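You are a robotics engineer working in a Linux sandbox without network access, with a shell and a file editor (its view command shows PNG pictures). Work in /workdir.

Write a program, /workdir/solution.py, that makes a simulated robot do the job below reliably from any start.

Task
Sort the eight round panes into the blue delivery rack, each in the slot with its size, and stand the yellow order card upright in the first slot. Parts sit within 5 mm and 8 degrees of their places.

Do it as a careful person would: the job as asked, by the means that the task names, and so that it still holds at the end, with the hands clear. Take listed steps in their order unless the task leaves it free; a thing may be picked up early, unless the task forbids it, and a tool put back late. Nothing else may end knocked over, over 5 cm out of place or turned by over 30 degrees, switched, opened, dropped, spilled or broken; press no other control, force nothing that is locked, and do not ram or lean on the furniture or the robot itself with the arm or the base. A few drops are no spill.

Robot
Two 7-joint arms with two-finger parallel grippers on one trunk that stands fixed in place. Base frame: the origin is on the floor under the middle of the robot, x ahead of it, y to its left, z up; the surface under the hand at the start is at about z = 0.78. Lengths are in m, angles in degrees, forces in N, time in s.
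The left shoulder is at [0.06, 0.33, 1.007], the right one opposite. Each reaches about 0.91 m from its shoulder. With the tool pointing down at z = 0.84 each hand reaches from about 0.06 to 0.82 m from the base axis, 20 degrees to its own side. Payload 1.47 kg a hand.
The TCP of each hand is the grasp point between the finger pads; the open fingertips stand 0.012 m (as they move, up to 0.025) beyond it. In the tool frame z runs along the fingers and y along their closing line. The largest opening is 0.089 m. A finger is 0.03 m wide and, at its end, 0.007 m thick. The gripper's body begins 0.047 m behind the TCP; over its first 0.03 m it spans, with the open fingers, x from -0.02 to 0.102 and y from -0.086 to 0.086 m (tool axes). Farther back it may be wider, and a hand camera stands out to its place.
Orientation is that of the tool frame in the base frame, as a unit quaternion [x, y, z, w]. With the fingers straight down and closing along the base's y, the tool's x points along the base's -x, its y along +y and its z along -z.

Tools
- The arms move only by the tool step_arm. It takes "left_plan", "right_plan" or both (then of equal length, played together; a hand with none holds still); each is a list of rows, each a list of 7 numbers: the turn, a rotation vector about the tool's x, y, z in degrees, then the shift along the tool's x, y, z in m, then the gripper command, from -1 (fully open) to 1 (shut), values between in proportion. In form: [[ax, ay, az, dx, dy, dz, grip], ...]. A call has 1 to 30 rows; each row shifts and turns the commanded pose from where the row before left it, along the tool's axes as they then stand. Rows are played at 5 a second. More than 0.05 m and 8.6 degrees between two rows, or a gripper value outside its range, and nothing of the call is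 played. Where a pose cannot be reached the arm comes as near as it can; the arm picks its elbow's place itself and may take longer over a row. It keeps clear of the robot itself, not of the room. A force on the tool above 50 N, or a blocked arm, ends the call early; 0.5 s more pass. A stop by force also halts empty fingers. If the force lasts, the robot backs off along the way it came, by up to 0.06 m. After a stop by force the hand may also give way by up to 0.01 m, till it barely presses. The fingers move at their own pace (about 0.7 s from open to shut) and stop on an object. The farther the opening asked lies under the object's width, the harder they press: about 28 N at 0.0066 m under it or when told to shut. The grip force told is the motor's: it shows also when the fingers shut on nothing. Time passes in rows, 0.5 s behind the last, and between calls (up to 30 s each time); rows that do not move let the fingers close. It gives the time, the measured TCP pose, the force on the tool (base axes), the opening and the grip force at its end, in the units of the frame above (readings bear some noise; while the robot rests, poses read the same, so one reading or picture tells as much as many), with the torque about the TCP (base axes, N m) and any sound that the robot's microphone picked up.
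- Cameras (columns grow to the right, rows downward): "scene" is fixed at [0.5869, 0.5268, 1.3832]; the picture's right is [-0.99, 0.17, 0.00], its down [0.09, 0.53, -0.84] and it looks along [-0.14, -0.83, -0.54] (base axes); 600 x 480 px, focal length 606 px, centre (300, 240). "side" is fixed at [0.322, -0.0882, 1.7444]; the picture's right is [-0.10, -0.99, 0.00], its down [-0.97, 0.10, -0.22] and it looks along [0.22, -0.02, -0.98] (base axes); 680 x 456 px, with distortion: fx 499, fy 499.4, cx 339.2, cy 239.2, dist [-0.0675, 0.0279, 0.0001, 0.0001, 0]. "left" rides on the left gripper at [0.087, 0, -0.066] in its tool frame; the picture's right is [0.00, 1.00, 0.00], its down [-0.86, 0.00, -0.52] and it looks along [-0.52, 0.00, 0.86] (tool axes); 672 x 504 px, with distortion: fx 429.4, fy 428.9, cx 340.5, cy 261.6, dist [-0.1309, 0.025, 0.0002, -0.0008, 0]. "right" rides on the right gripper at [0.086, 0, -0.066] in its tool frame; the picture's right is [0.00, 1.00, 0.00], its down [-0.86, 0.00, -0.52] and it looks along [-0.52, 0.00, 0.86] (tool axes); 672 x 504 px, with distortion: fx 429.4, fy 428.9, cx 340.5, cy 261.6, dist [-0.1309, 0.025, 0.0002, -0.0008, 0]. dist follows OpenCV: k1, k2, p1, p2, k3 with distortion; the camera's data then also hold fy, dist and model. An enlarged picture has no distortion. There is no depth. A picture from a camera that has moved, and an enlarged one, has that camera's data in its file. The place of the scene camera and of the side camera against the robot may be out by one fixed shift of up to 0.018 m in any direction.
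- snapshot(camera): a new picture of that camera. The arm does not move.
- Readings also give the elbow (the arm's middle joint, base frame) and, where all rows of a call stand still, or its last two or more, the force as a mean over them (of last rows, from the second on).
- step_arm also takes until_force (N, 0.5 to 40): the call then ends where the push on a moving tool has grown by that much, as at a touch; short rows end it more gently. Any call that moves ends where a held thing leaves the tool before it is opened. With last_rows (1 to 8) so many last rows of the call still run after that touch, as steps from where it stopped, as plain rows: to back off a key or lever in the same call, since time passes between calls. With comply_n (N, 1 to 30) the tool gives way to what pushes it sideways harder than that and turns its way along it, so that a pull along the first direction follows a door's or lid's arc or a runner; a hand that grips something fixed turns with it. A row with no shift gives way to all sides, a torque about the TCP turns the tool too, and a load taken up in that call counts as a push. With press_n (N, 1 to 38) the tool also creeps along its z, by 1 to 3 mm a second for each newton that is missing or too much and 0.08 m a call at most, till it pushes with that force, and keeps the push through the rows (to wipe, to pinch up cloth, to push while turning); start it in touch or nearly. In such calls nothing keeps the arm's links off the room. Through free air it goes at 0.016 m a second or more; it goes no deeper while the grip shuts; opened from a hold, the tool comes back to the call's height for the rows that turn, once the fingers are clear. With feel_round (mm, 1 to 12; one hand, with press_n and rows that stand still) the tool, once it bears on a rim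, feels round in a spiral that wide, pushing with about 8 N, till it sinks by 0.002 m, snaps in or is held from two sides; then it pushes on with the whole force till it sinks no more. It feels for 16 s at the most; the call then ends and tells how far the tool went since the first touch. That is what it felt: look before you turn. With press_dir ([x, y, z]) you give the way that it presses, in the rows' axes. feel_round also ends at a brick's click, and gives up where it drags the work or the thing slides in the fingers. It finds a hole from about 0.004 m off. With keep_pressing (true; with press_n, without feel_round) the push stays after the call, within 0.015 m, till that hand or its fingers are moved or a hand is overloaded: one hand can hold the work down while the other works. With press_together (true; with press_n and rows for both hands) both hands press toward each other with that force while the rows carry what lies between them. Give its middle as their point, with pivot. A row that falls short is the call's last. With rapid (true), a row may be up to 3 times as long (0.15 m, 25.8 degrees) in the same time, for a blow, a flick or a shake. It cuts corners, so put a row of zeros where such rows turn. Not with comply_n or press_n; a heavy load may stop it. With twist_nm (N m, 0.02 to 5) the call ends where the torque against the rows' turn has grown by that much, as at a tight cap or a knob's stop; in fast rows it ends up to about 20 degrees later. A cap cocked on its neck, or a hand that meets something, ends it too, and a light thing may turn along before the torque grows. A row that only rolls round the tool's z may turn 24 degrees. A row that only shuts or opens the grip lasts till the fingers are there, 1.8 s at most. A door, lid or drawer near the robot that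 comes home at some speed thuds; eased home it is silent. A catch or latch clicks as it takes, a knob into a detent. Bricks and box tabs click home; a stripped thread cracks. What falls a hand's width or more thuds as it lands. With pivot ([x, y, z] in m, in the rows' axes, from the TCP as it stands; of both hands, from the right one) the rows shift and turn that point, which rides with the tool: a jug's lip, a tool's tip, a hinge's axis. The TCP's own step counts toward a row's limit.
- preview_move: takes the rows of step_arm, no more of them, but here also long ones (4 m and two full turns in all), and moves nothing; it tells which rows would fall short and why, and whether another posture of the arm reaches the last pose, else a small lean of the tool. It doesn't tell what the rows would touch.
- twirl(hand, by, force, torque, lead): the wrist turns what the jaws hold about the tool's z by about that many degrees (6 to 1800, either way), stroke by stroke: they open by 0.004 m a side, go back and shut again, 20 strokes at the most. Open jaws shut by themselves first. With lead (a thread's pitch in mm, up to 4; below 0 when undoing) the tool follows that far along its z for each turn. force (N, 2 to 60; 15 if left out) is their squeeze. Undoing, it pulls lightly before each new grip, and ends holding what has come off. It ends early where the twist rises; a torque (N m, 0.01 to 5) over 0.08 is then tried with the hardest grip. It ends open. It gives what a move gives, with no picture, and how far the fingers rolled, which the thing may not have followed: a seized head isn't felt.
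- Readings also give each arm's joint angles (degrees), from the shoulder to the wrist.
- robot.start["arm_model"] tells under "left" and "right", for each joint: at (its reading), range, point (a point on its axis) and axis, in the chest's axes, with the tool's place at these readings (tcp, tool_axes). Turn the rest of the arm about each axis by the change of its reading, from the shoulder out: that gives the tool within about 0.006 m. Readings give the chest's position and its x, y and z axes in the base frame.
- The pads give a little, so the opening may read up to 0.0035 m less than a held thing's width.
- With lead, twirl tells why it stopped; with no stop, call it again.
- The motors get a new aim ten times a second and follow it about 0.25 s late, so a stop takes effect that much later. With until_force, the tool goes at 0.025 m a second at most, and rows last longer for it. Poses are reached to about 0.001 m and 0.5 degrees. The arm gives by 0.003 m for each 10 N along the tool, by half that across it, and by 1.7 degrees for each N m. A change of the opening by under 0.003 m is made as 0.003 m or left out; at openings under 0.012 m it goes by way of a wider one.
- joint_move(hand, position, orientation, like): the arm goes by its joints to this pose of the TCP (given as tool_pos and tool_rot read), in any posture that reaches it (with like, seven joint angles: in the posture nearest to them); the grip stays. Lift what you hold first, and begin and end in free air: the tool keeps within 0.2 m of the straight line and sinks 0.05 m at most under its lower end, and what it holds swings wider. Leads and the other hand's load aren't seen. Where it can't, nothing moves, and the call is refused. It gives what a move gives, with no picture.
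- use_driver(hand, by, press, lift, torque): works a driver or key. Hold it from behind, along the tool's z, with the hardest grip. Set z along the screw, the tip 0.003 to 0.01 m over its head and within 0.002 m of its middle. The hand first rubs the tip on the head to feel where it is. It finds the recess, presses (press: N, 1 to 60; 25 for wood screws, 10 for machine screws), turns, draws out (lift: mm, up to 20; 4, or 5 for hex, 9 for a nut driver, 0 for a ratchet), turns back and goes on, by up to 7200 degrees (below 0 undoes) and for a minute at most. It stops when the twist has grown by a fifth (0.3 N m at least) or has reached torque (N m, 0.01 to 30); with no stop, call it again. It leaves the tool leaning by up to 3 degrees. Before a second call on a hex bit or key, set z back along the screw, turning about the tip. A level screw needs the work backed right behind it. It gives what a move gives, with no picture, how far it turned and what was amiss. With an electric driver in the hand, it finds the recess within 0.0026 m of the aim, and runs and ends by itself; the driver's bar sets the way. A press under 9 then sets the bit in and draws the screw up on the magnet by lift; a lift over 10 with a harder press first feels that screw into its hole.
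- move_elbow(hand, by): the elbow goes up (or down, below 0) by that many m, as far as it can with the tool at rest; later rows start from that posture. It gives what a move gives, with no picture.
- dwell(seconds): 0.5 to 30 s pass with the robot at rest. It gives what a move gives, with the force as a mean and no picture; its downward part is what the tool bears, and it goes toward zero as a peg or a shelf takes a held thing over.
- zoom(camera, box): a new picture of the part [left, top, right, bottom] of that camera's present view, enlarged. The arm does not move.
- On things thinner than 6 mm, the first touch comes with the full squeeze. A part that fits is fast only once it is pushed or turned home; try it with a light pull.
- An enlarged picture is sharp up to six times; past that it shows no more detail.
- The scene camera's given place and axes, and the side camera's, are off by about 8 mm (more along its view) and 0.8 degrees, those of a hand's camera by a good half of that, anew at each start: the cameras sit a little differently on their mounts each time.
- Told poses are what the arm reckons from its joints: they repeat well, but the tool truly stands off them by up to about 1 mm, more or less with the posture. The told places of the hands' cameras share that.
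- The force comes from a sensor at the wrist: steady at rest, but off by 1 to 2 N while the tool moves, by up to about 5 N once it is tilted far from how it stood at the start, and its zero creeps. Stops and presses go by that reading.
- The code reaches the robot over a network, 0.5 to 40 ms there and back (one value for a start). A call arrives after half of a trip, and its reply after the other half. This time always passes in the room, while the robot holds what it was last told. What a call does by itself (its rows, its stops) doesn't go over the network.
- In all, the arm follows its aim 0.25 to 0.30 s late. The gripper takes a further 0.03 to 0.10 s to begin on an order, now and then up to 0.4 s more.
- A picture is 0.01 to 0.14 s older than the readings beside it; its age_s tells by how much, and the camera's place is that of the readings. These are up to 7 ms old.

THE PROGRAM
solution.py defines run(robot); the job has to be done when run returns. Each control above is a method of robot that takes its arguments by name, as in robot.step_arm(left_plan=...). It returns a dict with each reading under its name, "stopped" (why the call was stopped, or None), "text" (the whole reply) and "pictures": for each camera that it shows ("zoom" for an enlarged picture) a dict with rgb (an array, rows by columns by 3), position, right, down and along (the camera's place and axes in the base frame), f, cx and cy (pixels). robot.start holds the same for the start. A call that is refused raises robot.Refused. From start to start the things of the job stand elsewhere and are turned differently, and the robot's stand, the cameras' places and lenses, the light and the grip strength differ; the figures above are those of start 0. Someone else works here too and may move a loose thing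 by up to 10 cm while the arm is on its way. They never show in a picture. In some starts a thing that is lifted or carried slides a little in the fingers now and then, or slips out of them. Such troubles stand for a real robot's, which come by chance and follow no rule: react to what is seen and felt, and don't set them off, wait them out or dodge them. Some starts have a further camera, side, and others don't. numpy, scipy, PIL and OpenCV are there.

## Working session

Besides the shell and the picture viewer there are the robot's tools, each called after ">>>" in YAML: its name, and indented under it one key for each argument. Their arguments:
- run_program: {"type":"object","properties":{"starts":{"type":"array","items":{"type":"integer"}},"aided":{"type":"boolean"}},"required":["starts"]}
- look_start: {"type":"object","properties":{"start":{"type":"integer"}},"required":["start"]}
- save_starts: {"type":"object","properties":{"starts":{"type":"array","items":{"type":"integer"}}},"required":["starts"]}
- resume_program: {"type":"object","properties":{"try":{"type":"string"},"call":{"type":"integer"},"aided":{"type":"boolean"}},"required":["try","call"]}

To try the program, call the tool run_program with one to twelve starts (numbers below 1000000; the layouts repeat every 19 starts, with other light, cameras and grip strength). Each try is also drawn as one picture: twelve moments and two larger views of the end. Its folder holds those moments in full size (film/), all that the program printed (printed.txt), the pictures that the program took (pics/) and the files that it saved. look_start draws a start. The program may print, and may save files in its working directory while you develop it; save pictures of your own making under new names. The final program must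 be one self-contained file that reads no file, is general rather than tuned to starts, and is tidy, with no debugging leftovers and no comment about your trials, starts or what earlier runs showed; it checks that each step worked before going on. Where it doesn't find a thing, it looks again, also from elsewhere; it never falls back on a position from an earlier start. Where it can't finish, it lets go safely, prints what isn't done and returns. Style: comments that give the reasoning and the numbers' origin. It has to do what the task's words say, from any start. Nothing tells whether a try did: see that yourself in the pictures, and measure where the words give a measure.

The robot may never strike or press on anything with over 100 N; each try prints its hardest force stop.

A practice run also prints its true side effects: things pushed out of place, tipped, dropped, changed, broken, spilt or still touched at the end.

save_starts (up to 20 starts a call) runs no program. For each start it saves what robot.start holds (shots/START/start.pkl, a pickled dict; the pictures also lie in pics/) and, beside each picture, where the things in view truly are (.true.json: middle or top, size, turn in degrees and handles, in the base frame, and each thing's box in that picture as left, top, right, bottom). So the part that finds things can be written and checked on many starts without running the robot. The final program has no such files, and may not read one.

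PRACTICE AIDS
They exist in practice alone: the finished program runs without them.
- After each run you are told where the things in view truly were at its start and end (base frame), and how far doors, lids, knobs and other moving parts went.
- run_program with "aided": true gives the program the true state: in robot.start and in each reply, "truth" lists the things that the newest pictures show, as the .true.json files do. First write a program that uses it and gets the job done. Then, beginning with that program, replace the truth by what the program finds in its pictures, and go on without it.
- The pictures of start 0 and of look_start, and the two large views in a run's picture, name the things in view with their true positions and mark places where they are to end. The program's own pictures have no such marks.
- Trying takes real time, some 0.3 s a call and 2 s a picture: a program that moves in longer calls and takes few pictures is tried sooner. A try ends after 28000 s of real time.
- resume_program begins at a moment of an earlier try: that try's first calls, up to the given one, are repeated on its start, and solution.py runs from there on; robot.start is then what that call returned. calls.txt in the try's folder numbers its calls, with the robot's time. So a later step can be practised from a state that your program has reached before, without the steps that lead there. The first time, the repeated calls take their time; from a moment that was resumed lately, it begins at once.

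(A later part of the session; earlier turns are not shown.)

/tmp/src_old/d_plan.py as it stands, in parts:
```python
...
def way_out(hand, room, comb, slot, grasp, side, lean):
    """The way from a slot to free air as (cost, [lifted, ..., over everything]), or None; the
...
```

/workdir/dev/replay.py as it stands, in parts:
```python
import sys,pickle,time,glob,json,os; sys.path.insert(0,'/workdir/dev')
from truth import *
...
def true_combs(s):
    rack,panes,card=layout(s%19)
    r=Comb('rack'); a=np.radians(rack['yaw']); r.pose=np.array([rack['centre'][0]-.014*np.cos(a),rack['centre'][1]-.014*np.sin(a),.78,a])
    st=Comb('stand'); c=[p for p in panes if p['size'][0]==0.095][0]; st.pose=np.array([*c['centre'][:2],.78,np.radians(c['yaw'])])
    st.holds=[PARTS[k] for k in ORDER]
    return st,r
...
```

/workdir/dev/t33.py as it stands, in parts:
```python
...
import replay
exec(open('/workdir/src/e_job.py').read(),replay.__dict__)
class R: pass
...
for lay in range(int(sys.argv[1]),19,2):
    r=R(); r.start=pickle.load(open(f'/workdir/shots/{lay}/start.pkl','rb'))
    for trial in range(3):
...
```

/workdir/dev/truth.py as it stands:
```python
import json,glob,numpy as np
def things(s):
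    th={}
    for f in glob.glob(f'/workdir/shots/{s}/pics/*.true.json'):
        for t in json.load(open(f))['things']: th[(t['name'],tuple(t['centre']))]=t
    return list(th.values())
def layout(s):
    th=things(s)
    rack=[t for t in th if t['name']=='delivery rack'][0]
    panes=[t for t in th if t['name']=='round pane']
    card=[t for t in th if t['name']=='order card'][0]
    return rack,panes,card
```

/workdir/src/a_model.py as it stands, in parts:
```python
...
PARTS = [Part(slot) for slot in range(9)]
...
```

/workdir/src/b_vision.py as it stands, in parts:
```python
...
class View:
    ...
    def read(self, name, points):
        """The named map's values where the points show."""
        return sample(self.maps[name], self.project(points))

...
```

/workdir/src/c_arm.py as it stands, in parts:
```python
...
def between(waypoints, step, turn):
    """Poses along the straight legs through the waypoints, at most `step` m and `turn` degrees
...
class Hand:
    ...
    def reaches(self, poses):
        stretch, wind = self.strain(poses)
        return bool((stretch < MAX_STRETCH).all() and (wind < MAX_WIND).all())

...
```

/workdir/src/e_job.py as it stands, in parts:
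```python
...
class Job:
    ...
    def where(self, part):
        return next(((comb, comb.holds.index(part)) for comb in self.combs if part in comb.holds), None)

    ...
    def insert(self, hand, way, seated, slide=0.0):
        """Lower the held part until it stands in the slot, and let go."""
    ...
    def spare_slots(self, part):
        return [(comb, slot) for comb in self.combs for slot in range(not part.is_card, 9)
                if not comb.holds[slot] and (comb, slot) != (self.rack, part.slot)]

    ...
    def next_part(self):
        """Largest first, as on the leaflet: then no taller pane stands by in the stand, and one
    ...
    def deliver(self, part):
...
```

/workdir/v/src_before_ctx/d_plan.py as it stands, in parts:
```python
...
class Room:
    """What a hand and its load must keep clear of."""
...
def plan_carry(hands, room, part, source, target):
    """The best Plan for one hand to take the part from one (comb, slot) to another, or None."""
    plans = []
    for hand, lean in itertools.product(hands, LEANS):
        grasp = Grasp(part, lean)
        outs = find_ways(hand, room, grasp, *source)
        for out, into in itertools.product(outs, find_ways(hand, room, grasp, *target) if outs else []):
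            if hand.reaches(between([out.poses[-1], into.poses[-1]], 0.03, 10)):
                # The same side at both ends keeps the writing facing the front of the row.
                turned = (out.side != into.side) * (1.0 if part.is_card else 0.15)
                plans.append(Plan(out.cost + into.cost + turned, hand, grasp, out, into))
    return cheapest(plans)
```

View /workdir/runs/014_start33/film.png

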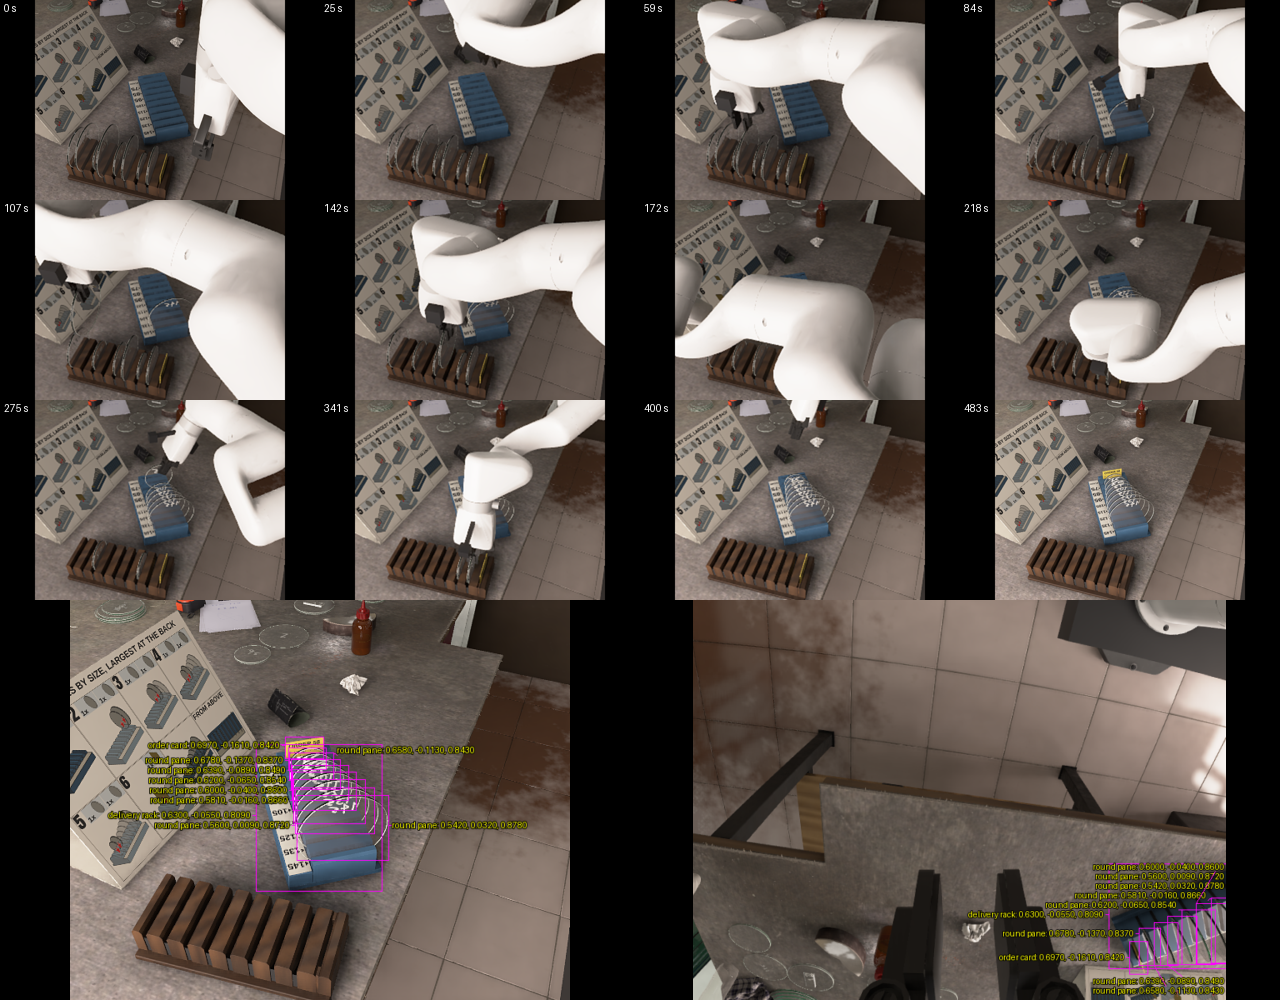

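```bash
cd /workdir; cat > dev/measure.py <<'E'
# paste "truly, at the end" lines on stdin: offsets of each part from its slot
import sys,re,numpy as np
for line in sys.stdin:
    if 'middle' not in line: continue
    tag=line.split()[0]
    T=[(n.strip(),np.array(eval(c)),float(a)) for n,c,a in re.findall(r'([a-z ]+) middle (\[[^\]]*\]), turned (-?[\d.]+)',line)]
    _,c,a=[t for t in T if 'rack' in t[0]][0]; r=np.radians(a); R=np.array([[np.cos(r),-np.sin(r)],[np.sin(r),np.cos(r)]]); o=c[:2]-R@[.014,0]
    panes=[t for t in T if 'pane' in t[0] and 'stand' not in t[0]]; out=[]
    for (n,p,b),k in zip(panes+[t for t in T if 'card' in t[0]],(4,1,6,3,8,2,7,5,0)):
        z=.78+(.014+(.0325+.005*k)/np.cos(np.pi/6) if k else .062)
        out.append((np.linalg.norm([*(R.T@(p[:2]-o)-[0,(k-4)*.031]),p[2]-z])*1000,abs((b-a+90)%180-90),abs((b-a+180)%360-180)>90))
    out=np.array(out); print(tag,len(out),'parts, worst %.1f mm, %.0f deg, turned round: %d'%(out[:,0].max(),out[:,1].max(),out[:,2].sum()))
E
python dev/measure.py <<'E'
31 delivery rack middle [0.571, -0.055, 0.809], turned -160.0 degrees; round pane middle [0.584, -0.05, 0.855], turned -160.0 degrees; round pane middle [0.552, 0.037, 0.837], turned -161.0 degrees; round pane middle [0.605, -0.108, 0.866], turned -160.0 degrees; round pane middle [0.573, -0.021, 0.849], turned -160.0 degrees; round pane middle [0.627, -0.167, 0.878], turned -160.0 degrees; round pane middle [0.563, 0.008, 0.843], turned -160.0 degrees; round pane middle [0.616, -0.138, 0.872], turned -160.0 degrees; round pane middle [0.595, -0.08, 0.86], turned -160.0 degrees; order card middle [0.541, 0.066, 0.842], turned -161.0 degrees
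32 delivery rack middle [0.571, -0.038, 0.809], turned -2.0 degrees; round pane middle [0.558, -0.038, 0.854], turned -2.0 degrees; round pane middle [0.554, -0.131, 0.837], turned -2.0 degrees; round pane middle [0.56, 0.024, 0.866], turned -2.0 degrees; round pane middle [0.556, -0.069, 0.849], turned -2.0 degrees; round pane middle [0.563, 0.086, 0.878], turned -2.0 degrees; round pane middle [0.555, -0.1, 0.843], turned -2.0 degrees; round pane middle [0.561, 0.055, 0.872], turned -2.0 degrees; round pane middle [0.559, -0.006, 0.86], turned -2.0 degrees; order card middle [0.553, -0.161, 0.842], turned -2.0 degrees
33 delivery rack middle [0.63, -0.055, 0.809], turned 39.0 degrees; round pane middle [0.62, -0.065, 0.854], turned 39.0 degrees; round pane middle [0.678, -0.137, 0.837], turned -141.0 degrees; round pane middle [0.581, -0.016, 0.866], turned 39.0 degrees; round pane middle [0.639, -0.089, 0.849], turned 39.0 degrees; round pane middle [0.542, 0.032, 0.878], turned 39.0 degrees; round pane middle [0.658, -0.113, 0.843], turned -141.0 degrees; round pane middle [0.56, 0.009, 0.872], turned 39.0 degrees; round pane middle [0.6, -0.04, 0.86], turned 39.0 degrees; order card middle [0.697, -0.161, 0.842], turned 39.0 degrees
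34 delivery rack middle [0.432, -0.177, 0.809], turned 33.0 degrees; round pane middle [0.421, -0.184, 0.854], turned 33.0 degrees; round pane middle [0.471, -0.263, 0.837], turned 33.0 degrees; round pane middle [0.387, -0.133, 0.866], turned 33.0 degrees; round pane middle [0.438, -0.211, 0.849], turned 33.0 degrees; round pane middle [0.353, -0.08, 0.878], turned 33.0 degrees; round pane middle [0.455, -0.237, 0.843], turned 33.0 degrees; round pane middle [0.37, -0.107, 0.872], turned 33.0 degrees; round pane middle [0.404, -0.159, 0.86], turned 33.0 degrees; order card middle [0.488, -0.289, 0.842], turned 33.0 degrees
35 delivery rack middle [0.547, -0.237, 0.809], turned -76.0 degrees; round pane middle [0.544, -0.223, 0.854], turned -75.0 degrees; round pane middle [0.454, -0.246, 0.837], turned -75.0 degrees; round pane middle [0.604, -0.208, 0.866], turned -76.0 degrees; round pane middle [0.514, -0.231, 0.849], turned -75.0 degrees; round pane middle [0.664, -0.192, 0.878], turned -76.0 degrees; round pane middle [0.484, -0.239, 0.843], turned -75.0 degrees; round pane middle [0.634, -0.2, 0.872], turned -76.0 degrees; round pane middle [0.574, -0.216, 0.86], turned -75.0 degrees; order card middle [0.423, -0.254, 0.842], turned -75.0 degrees
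36 delivery rack middle [0.514, -0.194, 0.809], turned -78.0 degrees; round pane middle [0.512, -0.18, 0.854], turned -78.0 degrees; round pane middle [0.421, -0.199, 0.837], turned -78.0 degrees; round pane middle [0.573, -0.167, 0.866], turned -78.0 degrees; round pane middle [0.482, -0.186, 0.849], turned -78.0 degrees; round pane middle [0.632, -0.154, 0.878], turned -78.0 degrees; round pane middle [0.45, -0.193, 0.843], turned -78.0 degrees; round pane middle [0.602, -0.16, 0.872], turned -78.0 degrees; round pane middle [0.542, -0.173, 0.86], turned -78.0 degrees; order card middle [0.39, -0.206, 0.842], turned -78.0 degrees
37 delivery rack middle [0.513, -0.245, 0.809], turned 134.0 degrees; round pane middle [0.522, -0.255, 0.854], turned 134.0 degrees; round pane middle [0.59, -0.19, 0.837], turned 134.0 degrees; round pane middle [0.477, -0.298, 0.866], turned 134.0 degrees; round pane middle [0.544, -0.234, 0.849], turned 134.0 degrees; round pane middle [0.432, -0.341, 0.878], turned 134.0 degrees; round pane middle [0.567, -0.212, 0.843], turned 134.0 degrees; round pane middle [0.455, -0.32, 0.872], turned 134.0 degrees; round pane middle [0.5, -0.276, 0.86], turned 134.0 degrees; order card middle [0.612, -0.169, 0.842], turned 134.0 degrees
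38 delivery rack middle [0.576, -0.243, 0.809], turned 150.0 degrees; round pane middle [0.588, -0.25, 0.854], turned 150.0 degrees; round pane middle [0.635, -0.169, 0.837], turned 150.0 degrees; round pane middle [0.558, -0.304, 0.866], turned 150.0 degrees; round pane middle [0.604, -0.223, 0.849], turned 150.0 degrees; round pane middle [0.527, -0.358, 0.878], turned 150.0 degrees; round pane middle [0.62, -0.196, 0.843], turned 150.0 degrees; round pane middle [0.542, -0.331, 0.872], turned 150.0 degrees; round pane middle [0.573, -0.277, 0.86], turned 150.0 degrees; order card middle [0.649, -0.142, 0.842], turned 150.0 degrees
39 delivery rack middle [0.519, -0.102, 0.809], turned 110.0 degrees; round pane middle [0.524, -0.115, 0.854], turned 110.0 degrees; round pane middle [0.611, -0.084, 0.837], turned 111.0 degrees; round pane middle [0.465, -0.137, 0.866], turned 110.0 degrees; round pane middle [0.553, -0.105, 0.849], turned 110.0 degrees; round pane middle [0.407, -0.158, 0.878], turned 110.0 degrees; round pane middle [0.581, -0.094, 0.843], turned 110.0 degrees; round pane middle [0.436, -0.148, 0.872], turned 110.0 degrees; round pane middle [0.495, -0.126, 0.86], turned 110.0 degrees; order card middle [0.641, -0.074, 0.842], turned 110.0 degrees
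40 delivery rack middle [0.526, -0.091, 0.809], turned 83.0 degrees; round pane middle [0.525, -0.104, 0.854], turned 83.0 degrees; round pane middle [0.616, -0.115, 0.837], turned 83.0 degrees; round pane middle [0.463, -0.097, 0.866], turned 83.0 degrees; round pane middle [0.554, -0.108, 0.849], turned 83.0 degrees; round pane middle [0.401, -0.09, 0.878], turned 83.0 degrees; round pane middle [0.586, -0.112, 0.843], turned 83.0 degrees; round pane middle [0.432, -0.094, 0.872], turned 83.0 degrees; round pane middle [0.493, -0.101, 0.86], turned 83.0 degrees; order card middle [0.647, -0.119, 0.842], turned 84.0 degrees
E
cat > dev/t40.py <<'E'
# how often the planner turns a part round, and what the alternatives cost
from replay import *
import replay
exec(open('/workdir/src/e_job.py').read(),replay.__dict__)
class R: pass
for lay in range(int(sys.argv[1]),19,2):
    r=R(); r.start=pickle.load(open(f'/workdir/shots/{lay}/start.pkl','rb'))
    j=replay.Job(r); st,rk=true_combs(lay); j.stand.pose,j.rack.pose=st.pose,rk.pose; j.stand.holds=list(st.holds)
    out=[]; t0=time.time()
    def pick(hand,grasp,way): way.comb.holds[way.slot]=None; j.p=grasp.part; j.w=way; j.g=grasp
    def put(hand,way):
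        way.comb.holds[way.slot]=j.p
        out.append(f"{j.p.slot}{hand.name[0]}{np.degrees(j.g.lean):+.0f}{'' if (way.comb,way.slot)==(j.rack,j.p.slot) else '>'+way.comb.name[0]+str(way.slot)}{'F' if way.side!=j.w.side else ''}({way.cost+j.w.cost:.2f})")
    j.pick,j.put=pick,put
    while part:=j.next_part(): j.deliver(part)
    print(lay,*out,'%.0fs'%(time.time()-t0),flush=True)
E
(python dev/t40.py 0 > v/t40a.txt &  python dev/t40.py 1 > v/t40b.txt; wait); cat v/t40a.txt v/t40b.txt | sort -n
```

```text
31 9 parts, worst 0.8 mm, 1 deg, turned round: 0
32 9 parts, worst 1.7 mm, 0 deg, turned round: 0
33 9 parts, worst 1.6 mm, 0 deg, turned round: 2
34 9 parts, worst 1.2 mm, 0 deg, turned round: 0
35 9 parts, worst 1.4 mm, 1 deg, turned round: 0
36 9 parts, worst 1.5 mm, 0 deg, turned round: 0
37 9 parts, worst 1.6 mm, 0 deg, turned round: 0
38 9 parts, worst 1.3 mm, 0 deg, turned round: 0
39 9 parts, worst 1.4 mm, 1 deg, turned round: 0
40 9 parts, worst 1.4 mm, 1 deg, turned round: 0
0 8r+10(0.11) 7r+20(0.18) 6r+0(0.04) 5r+20(0.21) 4r+0(0.00) 3r+0(0.04) 2r+0(0.10) 1r+0(0.00) 0r+0(0.00) 2s
1 8l+0(0.04) 7l+0(0.04) 6l+0(0.04) 5l+0(0.04) 4r+0(0.00) 3r+0(0.04) 2l+10(0.09) 1r+0(0.00) 0r+0(0.02) 2s
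2 8l+0(0.00) 7l+0(0.00) 6l+0(0.00) 5l+0(0.04) 4r+0(0.04) 3l+0(0.10) 2l+10(0.14) 1r+0(0.05) 0r+0(0.00) 2s
3 8l+10(0.08) 7l+10(0.11) 6r+0(0.06) 5l+20(0.14) 4r+0(0.00) 3r+0(0.08) 2r-10(0.20) 1r+0(0.00) 0r+0(0.00) 1s
4 8r+0(0.04) 7r+0(0.10) 6r+0(0.00) 5r+10(0.12) 4r+0(0.00) 3r+0(0.00) 2r+0(0.04) 1r+0(0.00) 0r+0(0.00) 2s
5 8r+0(0.00) 7r+0(0.04) 6r+0(0.00) 5r+0(0.05) 4r+0(0.00) 3r+0(0.00) 2r+0(0.00) 1r+0(0.00) 0r+0(0.00) 2s
6 8r+10(0.20) 7r+38(0.34) 6r+0(0.05) 5l+20(0.35) 4r+0(0.00) 3l+0(0.06) 2l+0(0.00) 1l+0(0.00) 0l+0(0.00) 2s
7 8r+0(0.06) 7l+30F(0.21) 6r+0(0.00) 5l+30F(0.25) 4r+0(0.00) 3r+0(0.00) 2r+0(0.06) 1r+0(0.00) 0r+0(0.00) 2s
8 8r+20(0.18) 7r+38(0.27) 6r+0(0.09) 5r+38(0.32) 4r+0(0.04) 3r+10(0.11) 2r+20(0.18) 1r+0(0.04) 0r+0(0.00) 2s
9 8r+38(0.41) 7l+30(0.32) 6r+10(0.18) 5l+20(0.18) 4r+0(0.04) 3l+0(0.04) 2l+0(0.00) 1l+0(0.00) 0l+0(0.00) 1s
10 8l+0(0.04) 7l+0(0.10) 6r+0(0.09) 5l+10(0.23) 4r+0(0.00) 3r+10(0.11) 2r+20(0.21) 1r+0(0.00) 0r+0(0.00) 2s
11 8l+10(0.13) 7l+0(0.08) 6l+0(0.04) 5l+0(0.00) 4l+0(0.00) 3l+0(0.00) 2l+0(0.00) 1l+0(0.00) 0l+0(0.00) 2s
12 8r+30(0.25) 7l+30(0.30) 6r+20(0.18) 5l+10(0.13) 4l+0(0.06) 3l+0(0.04) 2l+0(0.00) 1l+0(0.00) 0l+0(0.00) 1s
13 8l+0(0.02) 7l+0(0.15) 6l+0(0.00) 5l+0(0.22) 4l+0(0.04) 3l+0(0.04) 2l+0(0.06) 1l+0(0.10) 0l+10(0.11) 1s
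14 8l+0(0.05) 7l+10(0.18) 6l+0(0.08) 5l+30(0.27) 4l+20(0.24) 3l+30(0.40) 2l+0>s1(0.04) 2r+20F(0.18) 1r+20F(0.21) 0r+0(0.17) 2s
15 8l+0(0.00) 7l+0(0.00) 6l+0(0.00) 5l+0(0.00) 4l+0(0.05) 3r+0(0.00) 2r+0(0.04) 1r+0(0.00) 0r+0(0.00) 2s
16 8l+38(0.31) 7l+38(0.27) 6r+0(0.05) 5l+30(0.21) 4r+0(0.00) 3r+0(0.06) 2l+10(0.12) 1r+0(0.00) 0r+0(0.00) 2s
17 8r+0(0.18) 7l+20(0.20) 6r+0(0.00) 5l+20(0.14) 4r+0(0.00) 3r+0(0.00) 2l+0(0.04) 1r+0(0.00) 0l+0(0.00) 2s
18 8r+0(0.06) 7r+10(0.11) 6r+0(0.00) 5r+10(0.12) 4r+0(0.00) 3r+0(0.00) 2r+0(0.04) 1r+0(0.00) 0r+0(0.00) 2s
```

```bash
cd /workdir; cat > dev/t41.py <<'E'
# never turn a part round: what does the planner do instead?
import sys; sys.path.insert(0,'/workdir/dev')
from replay import *
import replay
src=open('/workdir/src/d_plan.py').read().replace("if hand.reaches(between([out.poses[-1]","if out.side==into.side and hand.reaches(between([out.poses[-1]")
exec(src+open('/workdir/src/e_job.py').read(),replay.__dict__)
class R: pass
for lay in (7,14):
    r=R(); r.start=pickle.load(open(f'/workdir/shots/{lay}/start.pkl','rb'))
    j=replay.Job(r); st,rk=true_combs(lay); j.stand.pose,j.rack.pose=st.pose,rk.pose; j.stand.holds=list(st.holds)
    out=[]; t0=time.time()
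    def pick(hand,grasp,way): way.comb.holds[way.slot]=None; j.p=grasp.part; j.w=way; j.g=grasp
    def put(hand,way):
        way.comb.holds[way.slot]=j.p
        out.append(f"{j.p.slot}{hand.name[0]}{np.degrees(j.g.lean):+.0f}{'' if (way.comb,way.slot)==(j.rack,j.p.slot) else '>'+way.comb.name[0]+str(way.slot)}{'F' if way.side!=j.w.side else ''}({way.cost+j.w.cost:.2f})")
    j.pick,j.put=pick,put
    while part:=j.next_part(): j.deliver(part)
    print(lay,*out,'%.0fs'%(time.time()-t0),flush=True)
E
python dev/t41.py; ls /workdir/pics /workdir/v | head -80
```

```text
7 8r+0(0.06) 7r+20(0.43) 6r+0(0.00) 5l+20>s3(0.18) 5r+0(0.00) 4r+0(0.00) 3r+0(0.00) 2r+0(0.06) 1r+0(0.00) 0r+0(0.00) 3s
There is no safe way for the 75 mm pane as things stand.
There is no safe way for the 75 mm pane as things stand.
14 8l+0(0.05) 7l+10(0.18) 6l+0(0.08) 5l+30(0.27) 4l+20(0.24) 3l+30(0.40) 2l+0>s1(0.04) 2r-10(0.43) 0r+0(0.17) 5s
/workdir/pics:

/workdir/v:
a.png
all_left.png
all_right.png
all_scene.png
all_side.png
b.png
src_before_ctx
t40a.txt
t40b.txt
```

```bash
cd /workdir; cat > dev/t42.py <<'E'
import sys; sys.path.insert(0,'/workdir/dev')
from replay import *
import replay
src=open('/workdir/src/d_plan.py').read().replace("if hand.reaches(between([out.poses[-1]","if (out.side!=into.side)==TURN[0] and hand.reaches(between([out.poses[-1]")
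replay.TURN=[0]
exec(src+open('/workdir/src/e_job.py').read(),replay.__dict__)
class R: pass
for lay,k,a,b in ((14,2,'0-1---2--','---345678'),(14,1,'0-1------','--2345678'),(7,7,'04163-275','--------8'),(7,5,'041-3-2-5','------678')):
    r=R(); r.start=pickle.load(open(f'/workdir/shots/{lay}/start.pkl','rb'))
    j=replay.Job(r); st,rk=true_combs(lay); j.stand.pose,j.rack.pose=st.pose,rk.pose
    for c,h in zip(j.combs,(a,b)): c.holds=[PARTS[int(x)] if x!='-' else None for x in h]
    part=PARTS[k]; room=replay.Room(j.combs,part); source=j.where(part); home=(j.rack,k)
    def pc(s,t,turn):
        replay.TURN[0]=turn; p=replay.plan_carry(j.hands,room,part,s,t)
        return '   -    ' if not p else f"{p.hand.name[0]}{np.degrees(p.grasp.lean):+03.0f} {p.way_in.cost+p.way_out.cost:.2f}"
    print('layout',lay,'part',k,'direct',pc(source,home,0),'| turned',pc(source,home,1))
    for pl in j.spare_slots(part): print('   ',pl[0].name,pl[1],'|',pc(source,pl,0),pc(pl,home,0),'|',pc(source,pl,1),pc(pl,home,1))
E
python dev/t42.py
```

```text
layout 14 part 2 direct    -     | turned    -    
    stand 1 | l+00 0.04 r-10 0.43 | l+00 0.04 r+20 0.18
    stand 3 | l+00 0.04    -     | l+00 0.04 r+30 0.29
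    stand 4 | l+00 0.04    -     | l+00 0.04    -    
    stand 5 | l+00 0.04    -     | l+00 0.04    -    
    stand 7 | l+00 0.11    -     | l+00 0.11    -    
    stand 8 | l+10 0.20    -     | l+00 0.26    -    
    rack 1 |    -     r+10 0.07 |    -     r+00 0.08
layout 14 part 1 direct    -     | turned r+20 0.21
    stand 1 | l+00 0.00    -     | l+00 0.00 r+10 0.17
    stand 3 | l+00 0.00    -     | l+00 0.00 r+30 0.28
    stand 4 | l+00 0.00    -     | l+00 0.00    -    
    stand 5 | l+00 0.00    -     | l+00 0.00    -    
    stand 6 | l+00 0.02    -     | l+00 0.02    -    
    stand 7 | l+00 0.06    -     | l+00 0.06    -    
    stand 8 | l+10 0.19    -     | l+10 0.19    -    
layout 7 part 7 direct r+20 0.43 | turned l+30 0.21
    stand 5 | l+20 0.15 r+00 0.06 | r+20 0.50 r+00 0.06
    rack 1 | r+30 0.47 r+00 0.05 | r+20 0.48 r+00 0.05
    rack 2 | r+20 0.43 r+00 0.00 | r+20 0.43 r+00 0.00
    rack 3 | r+20 0.43 r+00 0.00 | l+38 0.34 r+00 0.00
    rack 4 | r+20 0.43 r+00 0.00 | l+38 0.31 r+00 0.00
    rack 5 | r+20 0.43 r+00 0.00 | l+30 0.26 r+00 0.00
    rack 6 | r+20 0.43 r+00 0.00 | l+30 0.25 r+00 0.00
layout 7 part 5 direct    -     | turned l+30 0.25
    stand 3 | l+20 0.18 r+00 0.00 | l+10 0.35 r+00 0.00
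    stand 5 | l+20 0.18 r+00 0.05 |    -     r+00 0.05
    stand 7 | l+20 0.18 r+00 0.30 |    -     l+30 0.25
    rack 1 |    -     r+00 0.00 |    -     r+00 0.00
    rack 2 |    -     r+00 0.00 |    -     r+00 0.00
    rack 3 |    -     r+00 0.00 | l+38 0.33 r+00 0.00
    rack 4 |    -     r+00 0.00 | l+38 0.31 r+00 0.00
```

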